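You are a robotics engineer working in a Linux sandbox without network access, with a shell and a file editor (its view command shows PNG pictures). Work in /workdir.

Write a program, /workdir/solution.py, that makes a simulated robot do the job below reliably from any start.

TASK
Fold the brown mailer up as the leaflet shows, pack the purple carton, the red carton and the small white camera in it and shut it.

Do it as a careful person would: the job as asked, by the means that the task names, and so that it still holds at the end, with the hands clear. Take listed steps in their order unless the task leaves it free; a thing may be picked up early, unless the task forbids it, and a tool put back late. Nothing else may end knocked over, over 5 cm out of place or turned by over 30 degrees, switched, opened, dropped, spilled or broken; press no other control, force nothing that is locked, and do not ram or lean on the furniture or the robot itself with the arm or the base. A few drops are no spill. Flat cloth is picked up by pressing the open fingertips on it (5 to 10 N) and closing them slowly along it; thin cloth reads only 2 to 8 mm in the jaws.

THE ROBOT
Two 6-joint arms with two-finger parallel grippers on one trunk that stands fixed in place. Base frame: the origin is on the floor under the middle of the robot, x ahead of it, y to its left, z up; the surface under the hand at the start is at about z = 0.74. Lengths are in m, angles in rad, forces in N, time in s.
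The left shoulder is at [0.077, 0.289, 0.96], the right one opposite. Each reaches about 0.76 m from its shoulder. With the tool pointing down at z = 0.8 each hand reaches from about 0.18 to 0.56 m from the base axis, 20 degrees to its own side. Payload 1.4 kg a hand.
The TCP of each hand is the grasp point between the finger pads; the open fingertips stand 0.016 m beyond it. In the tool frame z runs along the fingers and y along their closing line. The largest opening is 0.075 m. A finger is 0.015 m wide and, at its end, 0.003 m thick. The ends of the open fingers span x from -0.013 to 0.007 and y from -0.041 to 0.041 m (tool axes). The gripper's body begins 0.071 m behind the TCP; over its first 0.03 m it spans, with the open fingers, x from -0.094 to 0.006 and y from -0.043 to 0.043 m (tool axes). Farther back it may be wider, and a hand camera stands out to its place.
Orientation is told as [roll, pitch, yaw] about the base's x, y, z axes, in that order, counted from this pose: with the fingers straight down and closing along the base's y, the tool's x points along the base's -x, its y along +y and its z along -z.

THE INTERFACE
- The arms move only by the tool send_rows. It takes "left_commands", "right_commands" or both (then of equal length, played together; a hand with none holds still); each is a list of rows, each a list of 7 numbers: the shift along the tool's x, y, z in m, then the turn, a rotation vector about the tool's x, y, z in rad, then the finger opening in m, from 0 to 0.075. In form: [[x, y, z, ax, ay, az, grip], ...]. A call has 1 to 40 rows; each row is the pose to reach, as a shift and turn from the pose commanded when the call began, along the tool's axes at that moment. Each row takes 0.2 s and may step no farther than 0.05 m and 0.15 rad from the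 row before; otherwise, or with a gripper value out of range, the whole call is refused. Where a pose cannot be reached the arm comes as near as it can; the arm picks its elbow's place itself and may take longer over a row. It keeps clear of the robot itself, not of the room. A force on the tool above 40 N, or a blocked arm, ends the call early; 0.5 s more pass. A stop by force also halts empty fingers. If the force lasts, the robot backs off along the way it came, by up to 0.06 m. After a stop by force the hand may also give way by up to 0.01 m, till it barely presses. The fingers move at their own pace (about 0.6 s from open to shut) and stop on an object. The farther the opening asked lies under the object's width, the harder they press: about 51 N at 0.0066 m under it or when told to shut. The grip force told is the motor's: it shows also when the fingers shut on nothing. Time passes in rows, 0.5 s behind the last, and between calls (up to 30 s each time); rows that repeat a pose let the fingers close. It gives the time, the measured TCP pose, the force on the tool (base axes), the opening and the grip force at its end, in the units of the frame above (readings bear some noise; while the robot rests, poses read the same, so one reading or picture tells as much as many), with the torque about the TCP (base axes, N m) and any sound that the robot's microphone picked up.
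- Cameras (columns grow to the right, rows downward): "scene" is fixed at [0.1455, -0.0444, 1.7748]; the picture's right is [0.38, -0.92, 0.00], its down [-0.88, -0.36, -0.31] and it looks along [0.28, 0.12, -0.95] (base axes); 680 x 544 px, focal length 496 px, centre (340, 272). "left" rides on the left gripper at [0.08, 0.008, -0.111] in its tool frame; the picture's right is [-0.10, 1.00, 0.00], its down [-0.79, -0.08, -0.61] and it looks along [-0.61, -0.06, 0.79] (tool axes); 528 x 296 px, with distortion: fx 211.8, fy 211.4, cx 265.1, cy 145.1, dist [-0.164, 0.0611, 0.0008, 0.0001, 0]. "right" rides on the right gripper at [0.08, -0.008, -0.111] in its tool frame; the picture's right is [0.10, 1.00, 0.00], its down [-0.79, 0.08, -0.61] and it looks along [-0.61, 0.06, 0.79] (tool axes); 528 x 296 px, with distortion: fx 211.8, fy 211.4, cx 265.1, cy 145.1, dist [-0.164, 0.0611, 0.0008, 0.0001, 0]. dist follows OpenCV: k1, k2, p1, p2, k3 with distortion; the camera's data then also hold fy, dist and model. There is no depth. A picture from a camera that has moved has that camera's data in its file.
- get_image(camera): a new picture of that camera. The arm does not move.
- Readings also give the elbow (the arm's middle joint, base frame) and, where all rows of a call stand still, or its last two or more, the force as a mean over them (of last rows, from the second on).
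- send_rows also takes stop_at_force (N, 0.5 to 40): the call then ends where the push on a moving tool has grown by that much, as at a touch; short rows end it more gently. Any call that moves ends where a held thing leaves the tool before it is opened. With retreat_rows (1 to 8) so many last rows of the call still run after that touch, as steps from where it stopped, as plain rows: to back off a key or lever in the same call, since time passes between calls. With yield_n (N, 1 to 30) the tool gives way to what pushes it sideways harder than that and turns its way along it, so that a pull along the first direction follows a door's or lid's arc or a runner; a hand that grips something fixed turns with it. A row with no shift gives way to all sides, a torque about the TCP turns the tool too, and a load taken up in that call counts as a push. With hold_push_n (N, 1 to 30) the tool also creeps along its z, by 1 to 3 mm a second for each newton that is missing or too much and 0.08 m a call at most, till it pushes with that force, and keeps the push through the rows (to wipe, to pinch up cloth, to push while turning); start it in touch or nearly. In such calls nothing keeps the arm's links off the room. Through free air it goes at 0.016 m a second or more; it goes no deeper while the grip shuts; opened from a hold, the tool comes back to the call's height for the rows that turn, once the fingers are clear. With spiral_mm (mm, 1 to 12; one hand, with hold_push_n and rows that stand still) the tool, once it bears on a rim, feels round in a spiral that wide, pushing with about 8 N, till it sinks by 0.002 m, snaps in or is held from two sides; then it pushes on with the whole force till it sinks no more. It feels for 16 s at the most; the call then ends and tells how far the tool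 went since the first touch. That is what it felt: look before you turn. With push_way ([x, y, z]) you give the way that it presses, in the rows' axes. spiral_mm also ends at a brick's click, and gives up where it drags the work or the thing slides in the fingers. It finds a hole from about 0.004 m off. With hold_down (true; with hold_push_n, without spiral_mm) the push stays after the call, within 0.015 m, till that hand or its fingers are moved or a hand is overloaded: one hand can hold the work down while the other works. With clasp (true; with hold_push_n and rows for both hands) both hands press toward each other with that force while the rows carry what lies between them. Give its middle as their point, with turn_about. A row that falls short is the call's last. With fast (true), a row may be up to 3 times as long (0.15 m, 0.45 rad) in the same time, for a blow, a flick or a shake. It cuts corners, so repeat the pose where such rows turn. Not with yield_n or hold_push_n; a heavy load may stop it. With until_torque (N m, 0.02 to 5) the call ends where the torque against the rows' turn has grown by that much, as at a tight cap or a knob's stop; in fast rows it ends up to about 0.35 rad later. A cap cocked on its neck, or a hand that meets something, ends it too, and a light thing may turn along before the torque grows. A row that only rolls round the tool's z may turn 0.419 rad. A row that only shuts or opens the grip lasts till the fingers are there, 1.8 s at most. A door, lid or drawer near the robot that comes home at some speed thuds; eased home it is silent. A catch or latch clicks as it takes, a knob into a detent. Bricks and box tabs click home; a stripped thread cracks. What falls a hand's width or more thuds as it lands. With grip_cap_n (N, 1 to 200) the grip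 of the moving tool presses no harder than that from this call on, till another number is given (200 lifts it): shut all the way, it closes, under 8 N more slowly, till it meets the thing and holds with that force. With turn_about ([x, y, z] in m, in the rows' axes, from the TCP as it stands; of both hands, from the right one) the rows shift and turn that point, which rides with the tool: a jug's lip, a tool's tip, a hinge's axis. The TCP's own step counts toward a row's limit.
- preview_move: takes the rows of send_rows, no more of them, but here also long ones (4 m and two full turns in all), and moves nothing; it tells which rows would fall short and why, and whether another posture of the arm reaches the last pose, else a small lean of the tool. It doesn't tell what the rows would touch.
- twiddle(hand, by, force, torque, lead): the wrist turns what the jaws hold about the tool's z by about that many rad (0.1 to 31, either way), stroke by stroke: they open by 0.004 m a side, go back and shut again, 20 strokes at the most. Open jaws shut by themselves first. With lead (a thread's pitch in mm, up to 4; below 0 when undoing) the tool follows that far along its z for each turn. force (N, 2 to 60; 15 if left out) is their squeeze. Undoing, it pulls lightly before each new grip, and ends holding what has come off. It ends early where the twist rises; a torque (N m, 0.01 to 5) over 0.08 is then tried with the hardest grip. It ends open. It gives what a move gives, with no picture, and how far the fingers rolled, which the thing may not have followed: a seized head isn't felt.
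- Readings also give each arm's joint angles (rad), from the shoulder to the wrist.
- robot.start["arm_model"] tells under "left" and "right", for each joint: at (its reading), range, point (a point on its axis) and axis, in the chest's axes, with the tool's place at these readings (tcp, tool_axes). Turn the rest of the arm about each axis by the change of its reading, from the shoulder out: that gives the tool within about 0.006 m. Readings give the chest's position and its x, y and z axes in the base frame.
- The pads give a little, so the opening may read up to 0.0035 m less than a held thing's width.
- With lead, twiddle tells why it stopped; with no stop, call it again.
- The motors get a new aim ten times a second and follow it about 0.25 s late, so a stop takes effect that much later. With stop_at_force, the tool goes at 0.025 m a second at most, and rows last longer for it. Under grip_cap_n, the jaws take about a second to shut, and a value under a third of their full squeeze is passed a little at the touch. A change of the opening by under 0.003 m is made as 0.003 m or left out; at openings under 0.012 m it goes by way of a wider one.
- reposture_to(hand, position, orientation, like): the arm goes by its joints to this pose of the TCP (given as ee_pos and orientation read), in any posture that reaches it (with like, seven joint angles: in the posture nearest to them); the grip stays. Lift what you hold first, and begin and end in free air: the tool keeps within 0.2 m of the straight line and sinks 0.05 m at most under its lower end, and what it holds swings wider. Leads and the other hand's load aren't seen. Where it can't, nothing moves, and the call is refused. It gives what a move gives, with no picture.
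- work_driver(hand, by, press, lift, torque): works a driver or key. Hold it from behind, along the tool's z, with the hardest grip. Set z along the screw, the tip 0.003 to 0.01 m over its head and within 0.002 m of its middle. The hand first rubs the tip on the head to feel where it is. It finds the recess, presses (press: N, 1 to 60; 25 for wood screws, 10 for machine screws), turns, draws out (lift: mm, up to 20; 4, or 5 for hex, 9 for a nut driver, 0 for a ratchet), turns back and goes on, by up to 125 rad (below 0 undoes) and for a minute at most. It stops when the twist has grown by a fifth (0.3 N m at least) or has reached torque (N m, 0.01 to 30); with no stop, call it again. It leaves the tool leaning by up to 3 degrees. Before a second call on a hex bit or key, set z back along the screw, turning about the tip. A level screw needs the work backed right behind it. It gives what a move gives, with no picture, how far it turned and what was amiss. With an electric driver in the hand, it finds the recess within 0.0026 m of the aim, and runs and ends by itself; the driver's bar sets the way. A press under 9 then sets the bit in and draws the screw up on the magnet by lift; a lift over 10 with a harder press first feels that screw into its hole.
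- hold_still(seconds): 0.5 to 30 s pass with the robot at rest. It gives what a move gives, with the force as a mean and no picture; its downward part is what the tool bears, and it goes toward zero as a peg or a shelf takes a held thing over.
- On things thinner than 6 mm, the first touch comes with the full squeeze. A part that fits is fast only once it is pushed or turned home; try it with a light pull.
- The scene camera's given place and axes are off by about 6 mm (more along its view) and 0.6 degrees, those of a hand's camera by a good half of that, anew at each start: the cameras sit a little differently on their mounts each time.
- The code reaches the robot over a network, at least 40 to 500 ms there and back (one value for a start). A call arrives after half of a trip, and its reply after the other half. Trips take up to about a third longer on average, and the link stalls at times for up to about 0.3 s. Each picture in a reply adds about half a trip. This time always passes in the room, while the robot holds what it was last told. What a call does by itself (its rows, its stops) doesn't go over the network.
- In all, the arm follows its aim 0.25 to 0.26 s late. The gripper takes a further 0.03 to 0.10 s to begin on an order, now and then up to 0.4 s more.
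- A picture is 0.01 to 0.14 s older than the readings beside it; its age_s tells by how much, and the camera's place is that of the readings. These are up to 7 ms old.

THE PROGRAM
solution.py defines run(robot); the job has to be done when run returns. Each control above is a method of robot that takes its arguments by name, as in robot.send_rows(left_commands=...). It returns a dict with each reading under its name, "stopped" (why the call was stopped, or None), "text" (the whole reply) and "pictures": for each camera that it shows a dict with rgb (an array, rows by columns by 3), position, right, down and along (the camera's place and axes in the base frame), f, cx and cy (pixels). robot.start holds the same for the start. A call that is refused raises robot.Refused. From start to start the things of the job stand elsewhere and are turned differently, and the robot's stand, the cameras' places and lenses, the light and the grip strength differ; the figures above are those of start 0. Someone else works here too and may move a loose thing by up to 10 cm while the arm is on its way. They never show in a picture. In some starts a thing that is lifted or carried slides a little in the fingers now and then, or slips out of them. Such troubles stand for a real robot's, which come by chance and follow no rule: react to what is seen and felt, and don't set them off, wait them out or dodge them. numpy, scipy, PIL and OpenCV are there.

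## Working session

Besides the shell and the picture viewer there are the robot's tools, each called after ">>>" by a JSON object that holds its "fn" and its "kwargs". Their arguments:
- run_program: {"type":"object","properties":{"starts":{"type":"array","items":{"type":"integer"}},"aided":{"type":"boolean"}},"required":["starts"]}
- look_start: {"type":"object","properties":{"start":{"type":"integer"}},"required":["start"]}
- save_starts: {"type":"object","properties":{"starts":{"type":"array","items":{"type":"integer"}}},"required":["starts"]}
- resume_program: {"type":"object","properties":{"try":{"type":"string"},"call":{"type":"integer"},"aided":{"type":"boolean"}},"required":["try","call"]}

Start 0 reads:
t: 0.0
left_ee_pos: [0.3189, 0.0955, 0.9537]
left_orientation: [-0.01, -0.002, -0.005]
left_ft_force: [-0.1, 0.7, -0.1]
left_wrist_torque: [-0.04, 0.01, 0.01]
left_grip_width: 0.075
left_finger_force: 0.1
left_joint angles: [0.59, 0.356, 0.0, 1.508, 1.271, 1.562, 0.586]
left_elbow: [0.1531, 0.2379, 1.207]
right_ee_pos: [0.2967, -0.1516, 0.9735]
right_orientation: [0.011, 0.0, -0.001]
right_ft_force: [0.3, -0.5, 0.4]
right_wrist_torque: [-0.01, -0.02, -0.01]
right_grip_width: 0.075
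right_finger_force: 0.0
right_joint angles: [0.482, 0.169, 0.0, 1.667, 1.3, 1.562, 0.482]
right_elbow: [0.1172, -0.27, 1.2201]
chest position: [0.0001, -0.0, 0.9599]
chest axes: [[1.0, -0.0004, 0.0], [0.0004, 1.0, 0.0], [0.0, 0.0, 1.0]]
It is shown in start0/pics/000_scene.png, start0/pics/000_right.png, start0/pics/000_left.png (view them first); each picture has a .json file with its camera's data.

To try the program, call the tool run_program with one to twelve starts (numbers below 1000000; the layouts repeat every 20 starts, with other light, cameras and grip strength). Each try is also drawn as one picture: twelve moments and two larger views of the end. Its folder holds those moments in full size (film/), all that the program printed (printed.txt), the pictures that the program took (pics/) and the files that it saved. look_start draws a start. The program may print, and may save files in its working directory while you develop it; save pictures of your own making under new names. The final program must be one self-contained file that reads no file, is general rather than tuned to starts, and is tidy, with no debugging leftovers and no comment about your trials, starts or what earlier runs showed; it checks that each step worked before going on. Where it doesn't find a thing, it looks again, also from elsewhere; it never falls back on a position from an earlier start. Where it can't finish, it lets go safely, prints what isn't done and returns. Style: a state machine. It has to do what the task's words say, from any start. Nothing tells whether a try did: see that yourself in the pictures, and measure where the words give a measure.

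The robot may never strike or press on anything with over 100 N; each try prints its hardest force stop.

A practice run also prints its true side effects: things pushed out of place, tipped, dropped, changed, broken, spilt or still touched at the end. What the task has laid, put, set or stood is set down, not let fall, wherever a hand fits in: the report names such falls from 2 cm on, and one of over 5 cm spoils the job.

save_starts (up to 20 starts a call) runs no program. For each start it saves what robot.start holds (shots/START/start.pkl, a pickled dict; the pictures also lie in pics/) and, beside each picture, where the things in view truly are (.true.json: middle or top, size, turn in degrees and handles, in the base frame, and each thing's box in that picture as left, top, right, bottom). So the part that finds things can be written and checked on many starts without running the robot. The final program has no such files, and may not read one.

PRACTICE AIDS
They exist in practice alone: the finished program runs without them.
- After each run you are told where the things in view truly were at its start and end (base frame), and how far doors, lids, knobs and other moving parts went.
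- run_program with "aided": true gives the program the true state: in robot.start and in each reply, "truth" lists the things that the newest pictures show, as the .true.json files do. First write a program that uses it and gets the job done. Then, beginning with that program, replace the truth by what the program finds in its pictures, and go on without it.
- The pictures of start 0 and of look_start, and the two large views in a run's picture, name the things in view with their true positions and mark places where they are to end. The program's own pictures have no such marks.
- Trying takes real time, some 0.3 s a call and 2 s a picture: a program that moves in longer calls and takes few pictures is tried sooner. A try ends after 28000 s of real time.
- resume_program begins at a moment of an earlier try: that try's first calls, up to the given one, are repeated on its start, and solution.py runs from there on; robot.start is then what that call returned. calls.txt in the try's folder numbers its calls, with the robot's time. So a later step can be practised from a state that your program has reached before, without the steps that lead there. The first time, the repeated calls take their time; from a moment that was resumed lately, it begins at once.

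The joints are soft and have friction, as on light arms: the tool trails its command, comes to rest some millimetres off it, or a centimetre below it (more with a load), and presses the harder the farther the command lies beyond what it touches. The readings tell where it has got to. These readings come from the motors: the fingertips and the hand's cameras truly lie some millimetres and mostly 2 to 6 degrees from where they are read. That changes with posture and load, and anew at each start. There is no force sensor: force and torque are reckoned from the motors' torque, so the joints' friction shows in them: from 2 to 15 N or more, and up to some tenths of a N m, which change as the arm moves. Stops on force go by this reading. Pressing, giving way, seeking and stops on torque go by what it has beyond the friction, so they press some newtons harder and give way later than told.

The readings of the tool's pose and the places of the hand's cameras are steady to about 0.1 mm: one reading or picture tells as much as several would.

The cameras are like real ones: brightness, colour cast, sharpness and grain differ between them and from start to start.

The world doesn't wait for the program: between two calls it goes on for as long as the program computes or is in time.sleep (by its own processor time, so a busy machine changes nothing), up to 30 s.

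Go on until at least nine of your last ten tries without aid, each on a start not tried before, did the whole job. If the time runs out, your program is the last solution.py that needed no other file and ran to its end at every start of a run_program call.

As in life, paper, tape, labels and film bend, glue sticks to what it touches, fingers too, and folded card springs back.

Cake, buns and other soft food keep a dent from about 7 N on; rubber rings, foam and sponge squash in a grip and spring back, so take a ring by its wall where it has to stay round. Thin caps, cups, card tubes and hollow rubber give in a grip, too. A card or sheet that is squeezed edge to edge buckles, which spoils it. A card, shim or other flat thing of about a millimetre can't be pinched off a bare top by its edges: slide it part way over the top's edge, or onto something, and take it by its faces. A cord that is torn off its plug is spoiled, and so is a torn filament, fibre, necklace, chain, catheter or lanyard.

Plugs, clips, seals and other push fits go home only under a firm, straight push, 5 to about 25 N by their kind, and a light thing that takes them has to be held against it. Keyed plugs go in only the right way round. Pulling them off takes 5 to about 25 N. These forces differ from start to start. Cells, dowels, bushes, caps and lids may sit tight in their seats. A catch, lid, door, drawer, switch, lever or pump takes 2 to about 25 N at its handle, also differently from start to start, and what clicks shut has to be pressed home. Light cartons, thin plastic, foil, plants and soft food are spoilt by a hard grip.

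```bash
cd /workdir; ls -laR . | head -100; cat start0/pics/*.json
```

```text
.:
total 16
drwxr-xr-x  4 agent agent 4096 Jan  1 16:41 .
drwxr-xr-x 22 root  root  4096 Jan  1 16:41 ..
drwxr-xr-x  2 agent agent 4096 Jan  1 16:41 pics
drwxr-xr-x  3 agent agent 4096 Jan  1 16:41 start0

./pics:
total 8
drwxr-xr-x 2 agent agent 4096 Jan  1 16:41 .
drwxr-xr-x 4 agent agent 4096 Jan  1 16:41 ..

./start0:
total 12
drwxr-xr-x 3 agent agent 4096 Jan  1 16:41 .
drwxr-xr-x 4 agent agent 4096 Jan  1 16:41 ..
drwxr-xr-x 2 agent agent 4096 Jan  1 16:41 pics

./start0/pics:
total 1036
drwxr-xr-x 2 agent agent   4096 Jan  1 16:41 .
drwxr-xr-x 3 agent agent   4096 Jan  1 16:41 ..
-rw-r--r-- 1 agent agent    276 Jan  1  1970 000_left.json
-rw-r--r-- 1 agent agent 265973 Jan  1  1970 000_left.png
-rw-r--r-- 1 agent agent    274 Jan  1  1970 000_right.json
-rw-r--r-- 1 agent agent 226780 Jan  1  1970 000_right.png
-rw-r--r-- 1 agent agent    198 Jan  1  1970 000_scene.json
-rw-r--r-- 1 agent agent 542950 Jan  1  1970 000_scene.png
{"position": [0.2388, 0.1047, 1.064], "right": [0.1021, 0.9947, -0.0117], "down": [0.7856, -0.0734, 0.6144], "along": [0.6102, -0.0719, -0.7889], "f": 211.8, "cx": 265.1, "cy": 145.1, "fy": 211.4, "dist": [-0.164, 0.0611, 0.0008, 0.0001, 0], "model": "radial", "age_s": 0.077}{"position": [0.2159, -0.1611, 1.0846], "right": [-0.0966, 0.9953, 0.0093], "down": [0.7868, 0.0706, 0.6131], "along": [0.6096, 0.0666, -0.79], "f": 211.8, "cx": 265.1, "cy": 145.1, "fy": 211.4, "dist": [-0.164, 0.0611, 0.0008, 0.0001, 0], "model": "radial", "age_s": 0.083}{"position": [0.1455, -0.0444, 1.7748], "right": [0.382, -0.9242, 0.0], "down": [-0.8795, -0.3636, -0.3072], "along": [0.2839, 0.1174, -0.9516], "f": 496.1, "cx": 340.0, "cy": 272.0, "age_s": 0.072}
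```

View /workdir/start0/pics/000_scene.png

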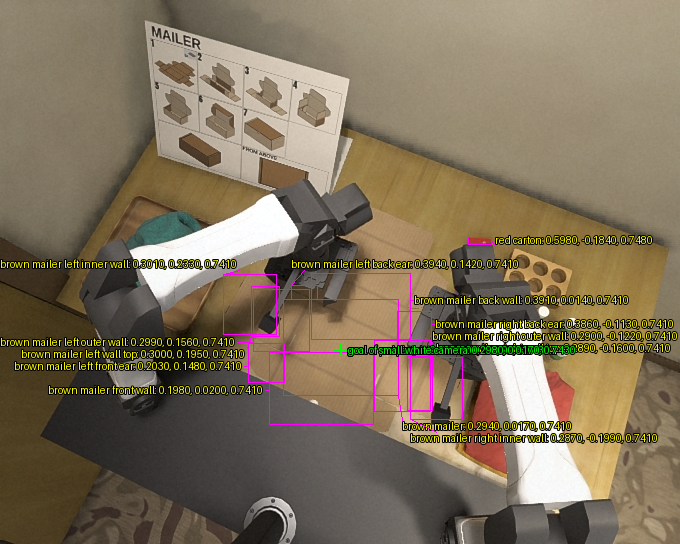

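View /workdir/start0/pics/000_right.png

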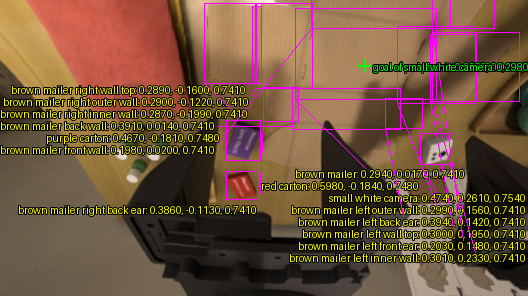

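View /workdir/start0/pics/000_left.png

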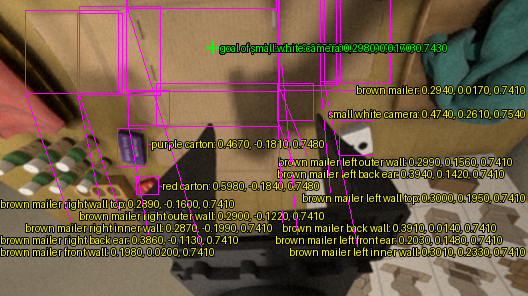

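>>> {"fn": "save_starts", "kwargs": {"starts": [0,1,2,3,4,5,6,7,8,9,10,11,12,13,14,15,16,17,18,19]}}

```text
shots/0: start.pkl, pics/000_scene.true.json, pics/000_right.true.json, pics/000_left.true.json
shots/1: start.pkl, pics/000_scene.true.json, pics/000_right.true.json, pics/000_left.true.json
shots/2: start.pkl, pics/000_scene.true.json, pics/000_right.true.json, pics/000_left.true.json
shots/3: start.pkl, pics/000_scene.true.json, pics/000_right.true.json, pics/000_left.true.json
shots/4: start.pkl, pics/000_scene.true.json, pics/000_right.true.json, pics/000_left.true.json
shots/5: start.pkl, pics/000_scene.true.json, pics/000_right.true.json, pics/000_left.true.json
shots/6: start.pkl, pics/000_scene.true.json, pics/000_right.true.json, pics/000_left.true.json
shots/7: start.pkl, pics/000_scene.true.json, pics/000_right.true.json, pics/000_left.true.json
shots/8: start.pkl, pics/000_scene.true.json, pics/000_right.true.json, pics/000_left.true.json
shots/9: start.pkl, pics/000_scene.true.json, pics/000_right.true.json, pics/000_left.true.json
shots/10: start.pkl, pics/000_scene.true.json, pics/000_right.true.json, pics/000_left.true.json
shots/11: start.pkl, pics/000_scene.true.json, pics/000_right.true.json, pics/000_left.true.json
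shots/12: start.pkl, pics/000_scene.true.json, pics/000_right.true.json, pics/000_left.true.json
shots/13: start.pkl, pics/000_scene.true.json, pics/000_right.true.json, pics/000_left.true.json
shots/14: start.pkl, pics/000_scene.true.json, pics/000_right.true.json, pics/000_left.true.json
shots/15: start.pkl, pics/000_scene.true.json, pics/000_right.true.json, pics/000_left.true.json
shots/16: start.pkl, pics/000_scene.true.json, pics/000_right.true.json, pics/000_left.true.json
shots/17: start.pkl, pics/000_scene.true.json, pics/000_right.true.json, pics/000_left.true.json
shots/18: start.pkl, pics/000_scene.true.json, pics/000_right.true.json, pics/000_left.true.json
shots/19: start.pkl, pics/000_scene.true.json, pics/000_right.true.json, pics/000_left.true.json
```

```bash
cd /workdir; ls -R shots | head -40; python3 -c "import sys; print(sys.version)"; pip list 2>/dev/null; nproc; free -g
```

```text
shots:
0
1
10
11
12
13
14
15
16
17
18
19
2
3
4
5
6
7
8
9

shots/0:
pics
start.pkl

shots/0/pics:
000_left.json
000_left.png
000_left.true.json
000_right.json
000_right.png
000_right.true.json
000_scene.json
000_scene.png
000_scene.true.json

shots/1:
pics
start.pkl
3.13.15 (main, Aug  5 2026, 12:25:43) [GCC 15.3.0]
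2
               total        used        free      shared  buff/cache   available
Mem:               3           0           3           0           0           3
Swap:              0           0           0
```

```bash
cd /workdir; cat shots/0/pics/000_scene.true.json | python3 -m json.tool --compact | head -c 6000; echo; python3 -c "
import pickle
d=pickle.load(open('shots/0/start.pkl','rb'))
for k,v in d.items():
    if k=='pictures':
        for c,p in v.items(): print(c,{a:(b if a!='rgb' else b.shape) for a,b in p.items()})
    else: print(k,':',v)
"
python3 -c "
import numpy, scipy, cv2, PIL
print(numpy.__version__, scipy.__version__, cv2.__version__, PIL.__version__)
import importlib
for m in ['mujoco','matplotlib','torch','sklearn','skimage','numba']:
    try: importlib.import_module(m); print(m,'ok')
    except Exception as e: print(m,'no')
"; which gcc g++ cc
```

```text
{"time_s":0.0,"things":[{"name":"brown mailer","centre":[0.294,0.017,0.741],"size":[0.206,0.123,0.003],"yaw":-92.0,"tilt":0,"foot_top_z":[0.74,0.743],"box":[283,299,398,395]},{"name":"purple carton","centre":[0.467,-0.181,0.748],"size":[0.048,0.075,0.016],"yaw":-108.0,"tilt":0,"foot_top_z":[0.74,0.756]},{"name":"brown mailer inside","top":[0.298,0.017,0.743],"size":[0.162,0.096],"yaw":-92.0},{"name":"red carton","centre":[0.598,-0.184,0.748],"size":[0.048,0.075,0.016],"yaw":-71.0,"tilt":0,"foot_top_z":[0.74,0.756],"box":[468,237,491,244]},{"name":"small white camera","centre":[0.474,0.261,0.754],"size":[0.052,0.062,0.028],"yaw":-71.0,"tilt":0,"foot_top_z":[0.74,0.768]},{"name":"brown mailer left outer wall","centre":[0.299,0.156,0.741],"moves":"turns","axis":[1.0,-0.03,0.0],"pivot":[0.298,0.121,0.741],"now":0.0,"shut_open":[90.0,0.0],"box":[253,289,309,351]},{"name":"brown mailer left back ear","centre":[0.394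,0.142,0.741],"handles":[[0.391,0.164,0.741]],"moves":"turns","axis":[1.0,-0.03,0.0],"pivot":[0.395,0.114,0.741],"now":0.0,"shut_open":[90.0,0.0],"box":[291,285,317,299]},{"name":"brown mailer left wall top","centre":[0.3,0.195,0.741],"moves":"turns","axis":[1.0,-0.03,0.0],"pivot":[0.3,0.192,0.741],"now":0.0,"shut_open":[90.0,0.0],"box":[251,286,279,336]},{"name":"brown mailer right wall top","centre":[0.289,-0.16,0.741],"moves":"turns","axis":[-1.0,0.03,0.0],"pivot":[0.289,-0.157,0.741],"now":0.0,"shut_open":[90.0,0.0],"box":[407,356,432,410]},{"name":"brown mailer right outer wall","centre":[0.29,-0.122,0.741],"moves":"turns","axis":[-1.0,0.03,0.0],"pivot":[0.291,-0.086,0.741],"now":0.0,"shut_open":[90.0,0.0],"box":[374,340,430,411]},{"name":"brown mailer right inner wall","centre":[0.287,-0.199,0.741],"handles":[[0.286,-0.226,0.741]],"moves":"turns","axis":[-1.0,0.03,0.0],"pivot":[0.288,-0.164,0.741],"now":0.0,"shut_open":[90.0,0.0],"box":[410,357,462,419]},{"name":"brown mailer back wall","centre":[0.391,0.014,0.741],"moves":"turns","axis":[-0.03,-1.0,0.0],"pivot":[0.356,0.015,0.741],"now":-0.0,"shut_open":[90.0,0.0],"box":[311,273,410,339]},{"name":"brown mailer left front ear","centre":[0.203,0.148,0.741],"handles":[[0.207,0.17,0.741]],"moves":"turns","axis":[1.0,-0.03,0.0],"pivot":[0.2,0.12,0.741],"now":-0.0,"shut_open":[90.0,0.0],"box":[248,343,284,382]},{"name":"brown mailer left inner wall","centre":[0.301,0.233,0.741],"handles":[[0.302,0.261,0.741]],"moves":"turns","axis":[1.0,-0.03,0.0],"pivot":[0.3,0.198,0.741],"now":0.0,"shut_open":[90.0,0.0],"box":[223,274,276,334]},{"name":"brown mailer right back ear","centre":[0.386,-0.113,0.741],"handles":[[0.381,-0.135,0.741]],"moves":"turns","axis":[-1.0,0.03,0.0],"pivot":[0.389,-0.086,0.741],"now":0.0,"shut_open":[90.0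,0.0],"box":[397,311,431,349]},{"name":"brown mailer front wall","centre":[0.198,0.02,0.741],"moves":"turns","axis":[0.03,1.0,0.0],"pivot":[0.233,0.019,0.741],"now":0.0,"shut_open":[90.0,0.0],"box":[269,352,373,424]}]}

stopped : None
text : t: 0.0
left_ee_pos: [0.3189, 0.0955, 0.9537]
left_orientation: [-0.01, -0.002, -0.005]
left_ft_force: [-0.1, 0.7, -0.1]
left_wrist_torque: [-0.04, 0.01, 0.01]
left_grip_width: 0.075
left_finger_force: 0.1
left_joint angles: [0.59, 0.356, 0.0, 1.508, 1.271, 1.562, 0.586]
left_elbow: [0.1531, 0.2379, 1.207]
right_ee_pos: [0.2967, -0.1516, 0.9735]
right_orientation: [0.011, 0.0, -0.001]
right_ft_force: [0.3, -0.5, 0.4]
right_wrist_torque: [-0.01, -0.02, -0.01]
right_grip_width: 0.075
right_finger_force: 0.0
right_joint angles: [0.482, 0.169, 0.0, 1.667, 1.3, 1.562, 0.482]
right_elbow: [0.1172, -0.27, 1.2201]
chest position: [0.0001, -0.0, 0.9599]
chest axes: [[1.0, -0.0004, 0.0], [0.0004, 1.0, 0.0], [0.0, 0.0, 1.0]]
t : 0.0
left_ee_pos : [0.3189, 0.0955, 0.9537]
left_orientation : [-0.01, -0.002, -0.005]
left_ft_force : [-0.1, 0.7, -0.1]
left_wrist_torque : [-0.04, 0.01, 0.01]
left_grip_width : 0.075
left_finger_force : 0.1
left_joint angles : [0.59, 0.356, 0.0, 1.508, 1.271, 1.562, 0.586]
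left_elbow : [0.1531, 0.2379, 1.207]
right_ee_pos : [0.2967, -0.1516, 0.9735]
right_orientation : [0.011, 0.0, -0.001]
right_ft_force : [0.3, -0.5, 0.4]
right_wrist_torque : [-0.01, -0.02, -0.01]
right_grip_width : 0.075
right_finger_force : 0.0
right_joint angles : [0.482, 0.169, 0.0, 1.667, 1.3, 1.562, 0.482]
right_elbow : [0.1172, -0.27, 1.2201]
chest position : [0.0001, -0.0, 0.9599]
chest axes : [[1.0, -0.0004, 0.0], [0.0004, 1.0, 0.0], [0.0, 0.0, 1.0]]
scene {'position': array([ 0.1455, -0.0444,  1.7748]), 'right': array([ 0.382 , -0.9242,  0.    ]), 'down': array([-0.8795, -0.3636, -0.3072]), 'along': array([ 0.2839,  0.1174, -0.9516]), 'f': 496.1, 'cx': 340.0, 'cy': 272.0, 'age_s': 0.072, 'rgb': (544, 680, 3)}
right {'position': array([ 0.2159, -0.1611,  1.0846]), 'right': array([-0.0966,  0.9953,  0.0093]), 'down': array([0.7868, 0.0706, 0.6131]), 'along': array([ 0.6096,  0.0666, -0.79  ]), 'f': 211.8, 'cx': 265.1, 'cy': 145.1, 'fy': 211.4, 'dist': array([-1.64e-01,  6.11e-02,  8.00e-04,  1.00e-04,  0.00e+00]), 'model': 'radial', 'age_s': 0.083, 'rgb': (296, 528, 3)}
left {'position': array([0.2388, 0.1047, 1.064 ]), 'right': array([ 0.1021,  0.9947, -0.0117]), 'down': array([ 0.7856, -0.0734,  0.6144]), 'along': array([ 0.6102, -0.0719, -0.7889]), 'f': 211.8, 'cx': 265.1, 'cy': 145.1, 'fy': 211.4, 'dist': array([-1.64e-01,  6.11e-02,  8.00e-04,  1.00e-04,  0.00e+00]), 'model': 'radial', 'age_s': 0.077, 'rgb': (296, 528, 3)}
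arm_model : {'left': {'at': [0.59027, 0.3557, 0.0, 1.50849, 1.27008, 1.56207, 0.58608], 'range': [[-2.58309, 3.01942], [-1.53589, 2.05949], [0.0, 0.0], [0.03491, 3.05433], [-1.53589, 1.53589], [0.03491, 3.10669], [-2.05949, 2.05949]], 'point': [[0.06, 0.3, -0.0409], [0.0766, 0.2888, 0.0], [0.0766, 0.2888, 0.0], [0.153, 0.2377, 0.2475], [0.3622, 0.0975, 0.2341], [0.3955, 0.0752, 0.1603], [0.3627, 0.0968, 0.1248]], 'axis': [[0.0, 0.0, -1.0], [0.5566, 0.8308, 0.0], [0.0, 0.0, 0.0], [0.5566, 0.8308, 0.0], [0.5566, 0.8308, 0.0], [0.8307, -0.5566, 0.0073], [-0.0012, 0.0113, 0.9999]], 'slides': [False, False, False, False, False, False, False], 'tcp': [0.3189, 0.0955, -0.0063], 'tool_axes': [[-1.0, 0.0043, -0.0012], [0.0043, 0.9999, -0.0113], [0.0012, -0.0113, -0.9999]]}, 'right': {'at': [0.48084, 0.16895, 0.0, 1.66714, 1.30114, 1.56172, 0.48171], 'range': [[-2.58309, 3.01942], [-1.53589, 2.05949], [0.0, 0.0], [0.03491, 3.05433], [-1.53589, 1.53589], [0.03491, 3.10669], [-2.05949, 2.05949]], 'point': [[0.06, -0.3, -0.0409], [0.0777, -0.2907, 0.0], [0.0777, -0.2907, 0.0], [0.1171, -0.2702, 0.2602], [0.3406, -0.1535, 0.2539], [0.376, -0.1351, 0.1801], [0.3409, -0.1531, 0.1446]], 'axis': [[0.0, 0.0, 1.0], [-0.4626, 0.8866, 0.0], [0.0, 0.0, 0.0], [-0.4626, 0.8866, 0.0], [-0.4626, 0.8866, 0.0], [-0.8866, -0.4626, -0.0043], [-0.0004, 0.0101, -0.9999]], 'slides': [False, False, False, False, False, False, False], 'tcp': [0.2969, -0.1517, 0.0136], 'tool_axes': [[-1.0, 0.0008, 0.0004], [0.0008, 0.9999, 0.0101], [-0.0004, 0.0101, -0.9999]]}}
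2.3.5 1.16.1 4.12.0 12.3.0
mujoco ok
matplotlib no
torch no
sklearn no
skimage no
numba nowhich: no gcc in (/usr/local/sbin:/usr/local/bin:/usr/sbin:/usr/bin:/sbin:/bin)
which: no g++ in (/usr/local/sbin:/usr/local/bin:/usr/sbin:/usr/bin:/sbin:/bin)
which: no cc in (/usr/local/sbin:/usr/local/bin:/usr/sbin:/usr/bin:/sbin:/bin)
```

```bash
cd /workdir; mkdir -p tmp; python3 -c "
import cv2
im=cv2.imread('shots/0/pics/000_scene.png')
cv2.imwrite('tmp/a.png',cv2.resize(im,None,fx=2,fy=2,interpolation=cv2.INTER_CUBIC))
cv2.imwrite('tmp/b.png',cv2.resize(im[10:200,135:360],None,fx=6,fy=6,interpolation=cv2.INTER_CUBIC))
"
```

```text
(no output)
```

View /workdir/tmp/a.png

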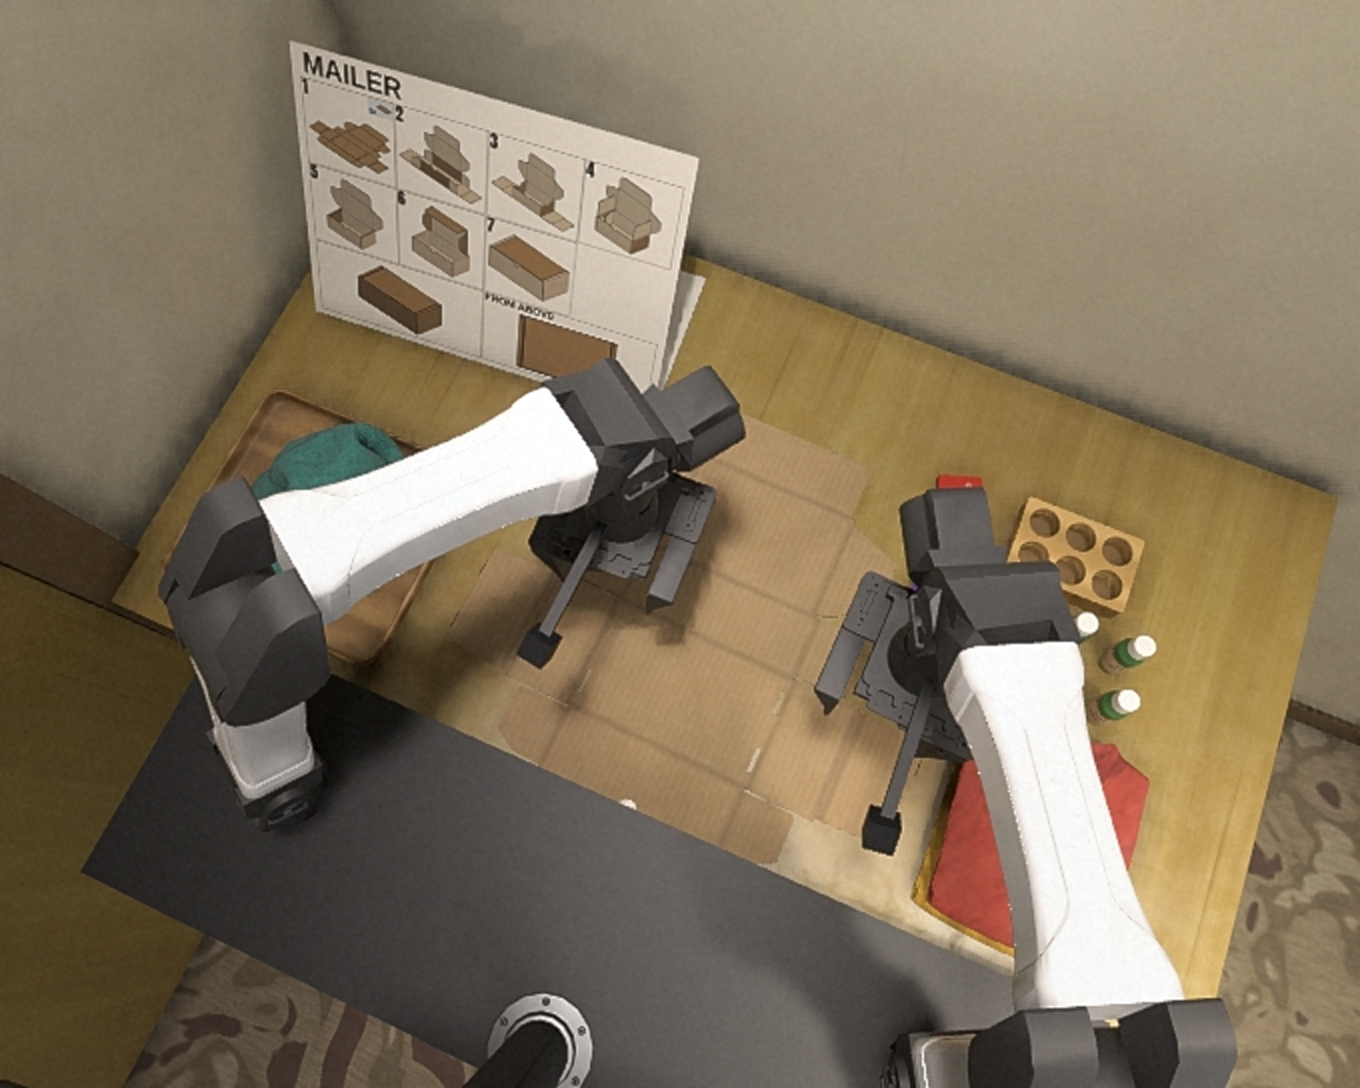

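View /workdir/tmp/b.png

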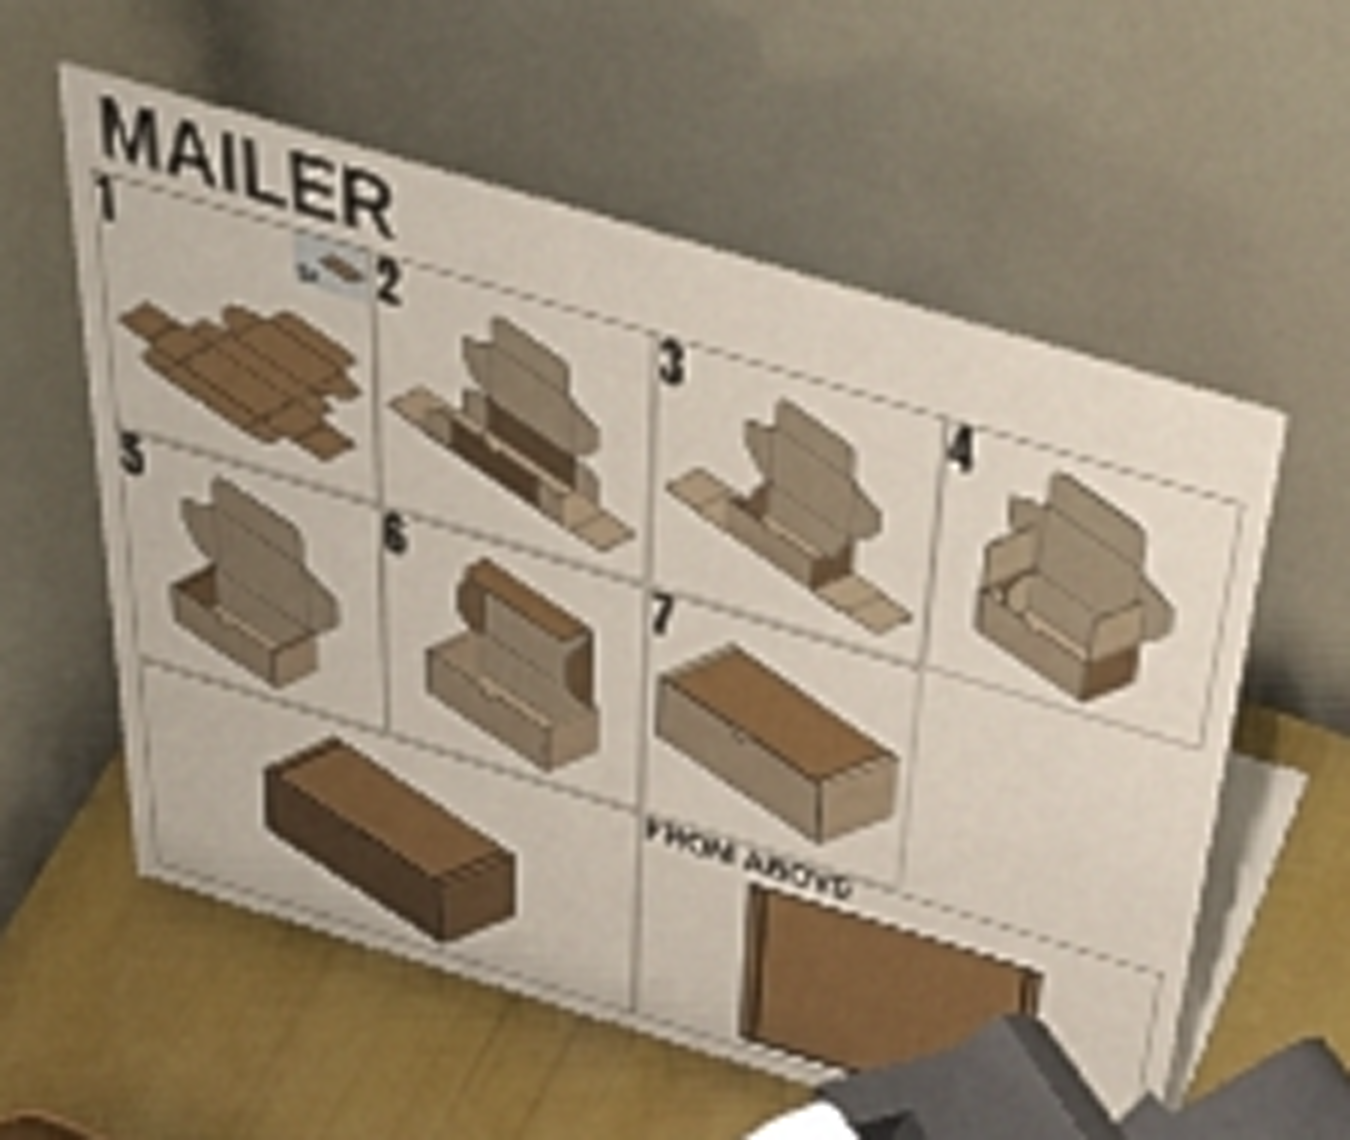

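```bash
cd /workdir; python3 -c "
import cv2, numpy as np
for k in range(0,20,6):
    ims=[cv2.imread(f'shots/{i}/pics/000_scene.png') for i in range(k,min(k+6,20))]
    while len(ims)<6: ims.append(np.zeros_like(ims[0]))
    for i,im in enumerate(ims): cv2.putText(im,str(k+i),(10,30),0,1,(0,255,255),2)
    cv2.imwrite(f'tmp/m{k}.png',np.vstack([np.hstack(ims[:3]),np.hstack(ims[3:])]))
"
python3 -c "
import json,pickle
for i in range(20):
    th={}
    for c in ['scene','left','right']:
        for t in json.load(open(f'shots/{i}/pics/000_{c}.true.json'))['things']: th[t['name']]=t
    d=pickle.load(open(f'shots/{i}/start.pkl','rb'))
    print(i, 'chest',d['chest position'], 'cam',d['pictures']['scene']['position'],d['pictures']['scene']['f'])
    for n,t in th.items():
        if 'moves' not in t: print('   ',n,t.get('centre',t.get('top')),t['size'],t['yaw'])
    print('    ',[n.replace('brown mailer ','') for n,t in th.items() if 'moves' in t and not any(s in n for s in ['wall','ear'])])
"
```

```text
0 chest [0.0001, -0.0, 0.9599] cam [ 0.1455 -0.0444  1.7748] 496.1
    brown mailer [0.294, 0.017, 0.741] [0.206, 0.123, 0.003] -92.0
    purple carton [0.467, -0.181, 0.748] [0.048, 0.075, 0.016] -108.0
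    brown mailer inside [0.298, 0.017, 0.743] [0.162, 0.096] -92.0
    red carton [0.598, -0.184, 0.748] [0.048, 0.075, 0.016] -71.0
    small white camera [0.474, 0.261, 0.754] [0.052, 0.062, 0.028] -71.0
     []
1 chest [0.0003, -0.0001, 0.96] cam [0.1418 0.2072 1.8947] 472.9
    brown mailer [0.402, 0.128, 0.741] [0.206, 0.123, 0.003] -86.0
    purple carton [0.52, -0.095, 0.748] [0.048, 0.075, 0.016] -90.0
    brown mailer inside [0.406, 0.128, 0.743] [0.162, 0.096] -86.0
    red carton [0.621, -0.086, 0.748] [0.048, 0.075, 0.016] -74.0
    small white camera [0.539, 0.371, 0.754] [0.052, 0.062, 0.028] -100.0
    folded red t-shirt [0.353, -0.258, 0.771] [0.189, 0.229, 0.021] -89.0
    folded yellow t-shirt [0.351, -0.255, 0.75] [0.189, 0.229, 0.021] -91.0
    travel bottle [0.495, -0.286, 0.782] [0.029, 0.029, 0.084] -90.0
     []
2 chest [-0.0001, -0.0, 0.9601] cam [ 0.103  -0.0905  1.8792] 618.6
    brown mailer [0.278, 0.034, 0.741] [0.206, 0.123, 0.003] -96.0
    purple carton [0.461, -0.183, 0.748] [0.048, 0.075, 0.016] -97.0
    brown mailer inside [0.281, 0.034, 0.743] [0.162, 0.096] -96.0
    red carton [0.568, -0.168, 0.748] [0.048, 0.075, 0.016] -104.0
    small white camera [0.47, 0.239, 0.754] [0.052, 0.062, 0.028] -75.0
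    folded red t-shirt [0.303, -0.358, 0.771] [0.189, 0.229, 0.021] -89.0
    folded yellow t-shirt [0.301, -0.355, 0.75] [0.189, 0.229, 0.021] -91.0
    travel bottle [0.503, -0.386, 0.782] [0.029, 0.029, 0.084] -65.0
     []
3 chest [-0.0, 0.0, 0.9599] cam [0.1587 0.4465 1.7434] 567.5
    brown mailer [0.386, 0.123, 0.741] [0.206, 0.123, 0.003] -92.0
    purple carton [0.508, -0.096, 0.748] [0.048, 0.075, 0.016] -94.0
    brown mailer inside [0.39, 0.123, 0.743] [0.162, 0.096] -92.0
    red carton [0.643, -0.093, 0.748] [0.048, 0.075, 0.016] -97.0
    small white camera [0.534, 0.343, 0.754] [0.052, 0.062, 0.028] -89.0
    folded red t-shirt [0.353, -0.258, 0.771] [0.189, 0.229, 0.021] -89.0
    folded yellow t-shirt [0.351, -0.255, 0.75] [0.189, 0.229, 0.021] -91.0
    travel bottle [0.495, -0.228, 0.782] [0.029, 0.029, 0.084] -65.0
     []
4 chest [0.0, 0.0, 0.9601] cam [-0.1804  0.1827  2.0923] 747.3
    brown mailer [0.253, 0.078, 0.741] [0.206, 0.123, 0.003] -94.0
    purple carton [0.454, -0.128, 0.748] [0.048, 0.075, 0.016] -73.0
    brown mailer inside [0.257, 0.078, 0.743] [0.162, 0.096] -94.0
    red carton [0.616, -0.132, 0.748] [0.048, 0.075, 0.016] -89.0
    small white camera [0.466, 0.305, 0.754] [0.052, 0.062, 0.028] -89.0
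    travel bottle [0.445, -0.22, 0.782] [0.029, 0.029, 0.084] -115.0
     ['left lid wing', 'right lid wing']
5 chest [-0.0, 0.0001, 0.96] cam [0.2087 0.2178 1.7969] 575.8
    brown mailer [0.325, -0.016, 0.741] [0.206, 0.123, 0.003] -83.0
    purple carton [0.483, -0.228, 0.748] [0.048, 0.075, 0.016] -103.0
    brown mailer inside [0.329, -0.016, 0.743] [0.162, 0.096] -83.0
    red carton [0.621, -0.241, 0.748] [0.048, 0.075, 0.016] -83.0
    small white camera [0.533, 0.232, 0.754] [0.052, 0.062, 0.028] -87.0
    travel bottle [0.495, -0.32, 0.782] [0.029, 0.029, 0.084] -115.0
     []
6 chest [0.0001, -0.0, 0.9601] cam [ 0.0225 -0.2422  2.075 ] 747.3
    brown mailer [0.33, -0.051, 0.741] [0.206, 0.123, 0.003] -88.0
    purple carton [0.459, -0.269, 0.748] [0.048, 0.075, 0.016] -81.0
    brown mailer inside [0.334, -0.051, 0.743] [0.162, 0.096] -88.0
    red carton [0.619, -0.279, 0.748] [0.048, 0.075, 0.016] -95.0
    small white camera [0.496, 0.179, 0.754] [0.052, 0.062, 0.028] -86.0
    travel bottle [0.445, -0.37, 0.782] [0.029, 0.029, 0.084] -115.0
     []
7 chest [0.0001, 0.0001, 0.96] cam [ 0.1929 -0.7243  1.2134] 747.3
    brown mailer [0.314, -0.009, 0.741] [0.206, 0.123, 0.003] -104.0
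    purple carton [0.52, -0.245, 0.748] [0.048, 0.075, 0.016] -90.0
    brown mailer inside [0.318, -0.01, 0.743] [0.162, 0.096] -104.0
    red carton [0.638, -0.212, 0.748] [0.048, 0.075, 0.016] -94.0
    small white camera [0.527, 0.215, 0.754] [0.052, 0.062, 0.028] -93.0
     []
8 chest [-0.0001, -0.0001, 0.9601] cam [ 0.0912 -0.1531  2.0715] 747.3
    brown mailer [0.334, 0.05, 0.741] [0.206, 0.123, 0.003] -90.0
    purple carton [0.536, -0.157, 0.748] [0.048, 0.075, 0.016] -86.0
    brown mailer inside [0.338, 0.05, 0.743] [0.162, 0.096] -90.0
    red carton [0.661, -0.133, 0.748] [0.048, 0.075, 0.016] -118.0
    small white camera [0.477, 0.287, 0.754] [0.052, 0.062, 0.028] -95.0
     ['left lid wing']
9 chest [-0.0, -0.0, 0.9601] cam [ 0.1302 -0.2923  1.6271] 663.4
    brown mailer [0.437, -0.04, 0.741] [0.206, 0.123, 0.003] -84.0
    purple carton [0.578, -0.237, 0.748] [0.048, 0.075, 0.016] -86.0
    brown mailer inside [0.441, -0.039, 0.743] [0.162, 0.096] -84.0
    red carton [0.672, -0.231, 0.748] [0.048, 0.075, 0.016] -88.0
    small white camera [0.602, 0.203, 0.754] [0.052, 0.062, 0.028] -58.0
    folded red t-shirt [0.403, -0.408, 0.771] [0.189, 0.229, 0.021] -89.0
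    folded yellow t-shirt [0.401, -0.405, 0.75] [0.189, 0.229, 0.021] -91.0
     []
10 chest [-0.0001, 0.0001, 0.96] cam [0.0177 0.0165 1.4809] 262.6
    brown mailer [0.421, 0.022, 0.741] [0.206, 0.123, 0.003] -91.0
    purple carton [0.52, -0.195, 0.748] [0.048, 0.075, 0.016] -90.0
    brown mailer inside [0.425, 0.021, 0.743] [0.162, 0.096] -91.0
    red carton [0.671, -0.187, 0.748] [0.048, 0.075, 0.016] -92.0
    small white camera [0.561, 0.281, 0.754] [0.052, 0.062, 0.028] -73.0
    travel bottle [0.495, -0.27, 0.782] [0.029, 0.029, 0.084] -115.0
    folded red t-shirt [0.353, -0.358, 0.771] [0.189, 0.229, 0.021] -89.0
    folded yellow t-shirt [0.351, -0.355, 0.75] [0.189, 0.229, 0.021] -91.0
     []
11 chest [0.0002, -0.0001, 0.9602] cam [ 0.004 -0.661  1.179] 688.5
    brown mailer [0.369, 0.002, 0.741] [0.206, 0.123, 0.003] -92.0
    purple carton [0.495, -0.225, 0.748] [0.048, 0.075, 0.016] -86.0
    brown mailer inside [0.373, 0.002, 0.743] [0.162, 0.096] -92.0
    red carton [0.634, -0.232, 0.748] [0.048, 0.075, 0.016] -119.0
    small white camera [0.483, 0.225, 0.754] [0.052, 0.062, 0.028] -85.0
    travel bottle [0.495, -0.32, 0.782] [0.029, 0.029, 0.084] -115.0
     []
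12 chest [0.0003, -0.0001, 0.96] cam [-0.1712 -1.2353  1.265 ] 747.3
    brown mailer [0.276, 0.034, 0.741] [0.206, 0.123, 0.003] -101.0
    purple carton [0.47, -0.195, 0.748] [0.048, 0.075, 0.016] -90.0
    brown mailer inside [0.28, 0.034, 0.743] [0.162, 0.096] -101.0
    red carton [0.577, -0.168, 0.748] [0.048, 0.075, 0.016] -112.0
    small white camera [0.454, 0.241, 0.754] [0.052, 0.062, 0.028] -90.0
    folded red t-shirt [0.303, -0.358, 0.771] [0.189, 0.229, 0.021] -89.0
    travel bottle [0.445, -0.328, 0.782] [0.029, 0.029, 0.084] -65.0
    folded yellow t-shirt [0.301, -0.355, 0.75] [0.189, 0.229, 0.021] -91.0
     ['left lid wing']
13 chest [0.0, -0.0001, 0.9601] cam [-0.3963 -1.29    1.1709] 747.3
    brown mailer [0.321, 0.004, 0.741] [0.206, 0.123, 0.003] -93.0
    purple carton [0.47, -0.195, 0.748] [0.048, 0.075, 0.016] -90.0
    brown mailer inside [0.325, 0.004, 0.743] [0.162, 0.096] -93.0
    red carton [0.61, -0.164, 0.748] [0.048, 0.075, 0.016] -67.0
    small white camera [0.448, 0.221, 0.754] [0.052, 0.062, 0.028] -95.0
    travel bottle [0.503, -0.27, 0.782] [0.029, 0.029, 0.084] -90.0
    folded red t-shirt [0.303, -0.358, 0.771] [0.189, 0.229, 0.021] -89.0
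    folded yellow t-shirt [0.301, -0.355, 0.75] [0.189, 0.229, 0.021] -91.0
     ['right lid wing']
14 chest [-0.0, 0.0003, 0.96] cam [ 0.0121 -0.0317  2.1382] 747.3
    brown mailer [0.259, 0.011, 0.741] [0.206, 0.123, 0.003] -88.0
    purple carton [0.479, -0.221, 0.748] [0.048, 0.075, 0.016] -106.0
    brown mailer inside [0.263, 0.011, 0.743] [0.162, 0.096] -88.0
    red carton [0.624, -0.238, 0.748] [0.048, 0.075, 0.016] -109.0
    small white camera [0.429, 0.212, 0.754] [0.052, 0.062, 0.028] -75.0
    travel bottle [0.445, -0.378, 0.782] [0.029, 0.029, 0.084] -65.0
    folded red t-shirt [0.303, -0.408, 0.771] [0.189, 0.229, 0.021] -89.0
     ['right lid wing']
15 chest [-0.0001, -0.0001, 0.9601] cam [-0.0107 -0.4212  1.9408] 747.3
    brown mailer [0.322, 0.05, 0.741] [0.206, 0.123, 0.003] -83.0
    purple carton [0.524, -0.128, 0.748] [0.048, 0.075, 0.016] -77.0
    brown mailer inside [0.326, 0.051, 0.743] [0.162, 0.096] -83.0
    red carton [0.654, -0.136, 0.748] [0.048, 0.075, 0.016] -81.0
    small white camera [0.489, 0.3, 0.754] [0.052, 0.062, 0.028] -80.0
    travel bottle [0.495, -0.22, 0.782] [0.029, 0.029, 0.084] -115.0
    folded red t-shirt [0.353, -0.308, 0.771] [0.189, 0.229, 0.021] -89.0
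    folded yellow t-shirt [0.351, -0.305, 0.75] [0.189, 0.229, 0.021] -91.0
     []
16 chest [0.0, 0.0001, 0.96] cam [-0.1011  0.026   2.2053] 747.3
    brown mailer [0.357, 0.079, 0.741] [0.206, 0.123, 0.003] -91.0
    purple carton [0.481, -0.14, 0.748] [0.048, 0.075, 0.016] -76.0
    brown mailer inside [0.361, 0.079, 0.743] [0.162, 0.096] -91.0
    red carton [0.599, -0.141, 0.748] [0.048, 0.075, 0.016] -76.0
    small white camera [0.5, 0.323, 0.754] [0.052, 0.062, 0.028] -99.0
    travel bottle [0.445, -0.278, 0.782] [0.029, 0.029, 0.084] -65.0
    folded red t-shirt [0.303, -0.308, 0.771] [0.189, 0.229, 0.021] -89.0
    folded yellow t-shirt [0.301, -0.305, 0.75] [0.189, 0.229, 0.021] -91.0
     []
17 chest [0.0, -0.0, 0.9599] cam [-0.5142 -1.1677  1.895 ] 747.3
    brown mailer [0.34, 0.06, 0.741] [0.206, 0.123, 0.003] -99.0
    purple carton [0.474, -0.17, 0.748] [0.048, 0.075, 0.016] -87.0
    brown mailer inside [0.344, 0.059, 0.743] [0.162, 0.096] -99.0
    red carton [0.587, -0.169, 0.748] [0.048, 0.075, 0.016] -86.0
    small white camera [0.489, 0.29, 0.754] [0.052, 0.062, 0.028] -110.0
    folded red t-shirt [0.303, -0.358, 0.771] [0.189, 0.229, 0.021] -89.0
    travel bottle [0.445, -0.328, 0.782] [0.029, 0.029, 0.084] -65.0
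    folded yellow t-shirt [0.301, -0.355, 0.75] [0.189, 0.229, 0.021] -91.0
     []
18 chest [-0.0003, 0.0, 0.9601] cam [-0.0874 -0.6887  1.9671] 744.5
    brown mailer [0.331, 0.048, 0.741] [0.206, 0.123, 0.003] -103.0
    purple carton [0.534, -0.193, 0.748] [0.048, 0.075, 0.016] -85.0
    brown mailer inside [0.335, 0.047, 0.743] [0.162, 0.096] -103.0
    red carton [0.655, -0.176, 0.748] [0.048, 0.075, 0.016] -56.0
    small white camera [0.554, 0.25, 0.754] [0.052, 0.062, 0.028] -124.0
    folded red t-shirt [0.353, -0.358, 0.771] [0.189, 0.229, 0.021] -89.0
    folded yellow t-shirt [0.351, -0.355, 0.75] [0.189, 0.229, 0.021] -91.0
     []
19 chest [-0.0001, 0.0001, 0.96] cam [-0.5417 -0.8001  1.623 ] 747.3
    brown mailer [0.269, 0.058, 0.741] [0.206, 0.123, 0.003] -73.0
    purple carton [0.475, -0.112, 0.748] [0.048, 0.075, 0.016] -65.0
    brown mailer inside [0.273, 0.059, 0.743] [0.162, 0.096] -73.0
    red carton [0.609, -0.111, 0.748] [0.048, 0.075, 0.016] -96.0
    small white camera [0.472, 0.323, 0.754] [0.052, 0.062, 0.028] -99.0
    travel bottle [0.445, -0.278, 0.782] [0.029, 0.029, 0.084] -65.0
    folded red t-shirt [0.303, -0.308, 0.771] [0.189, 0.229, 0.021] -89.0
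    folded yellow t-shirt [0.301, -0.305, 0.75] [0.189, 0.229, 0.021] -91.0
     ['left lid wing']
```

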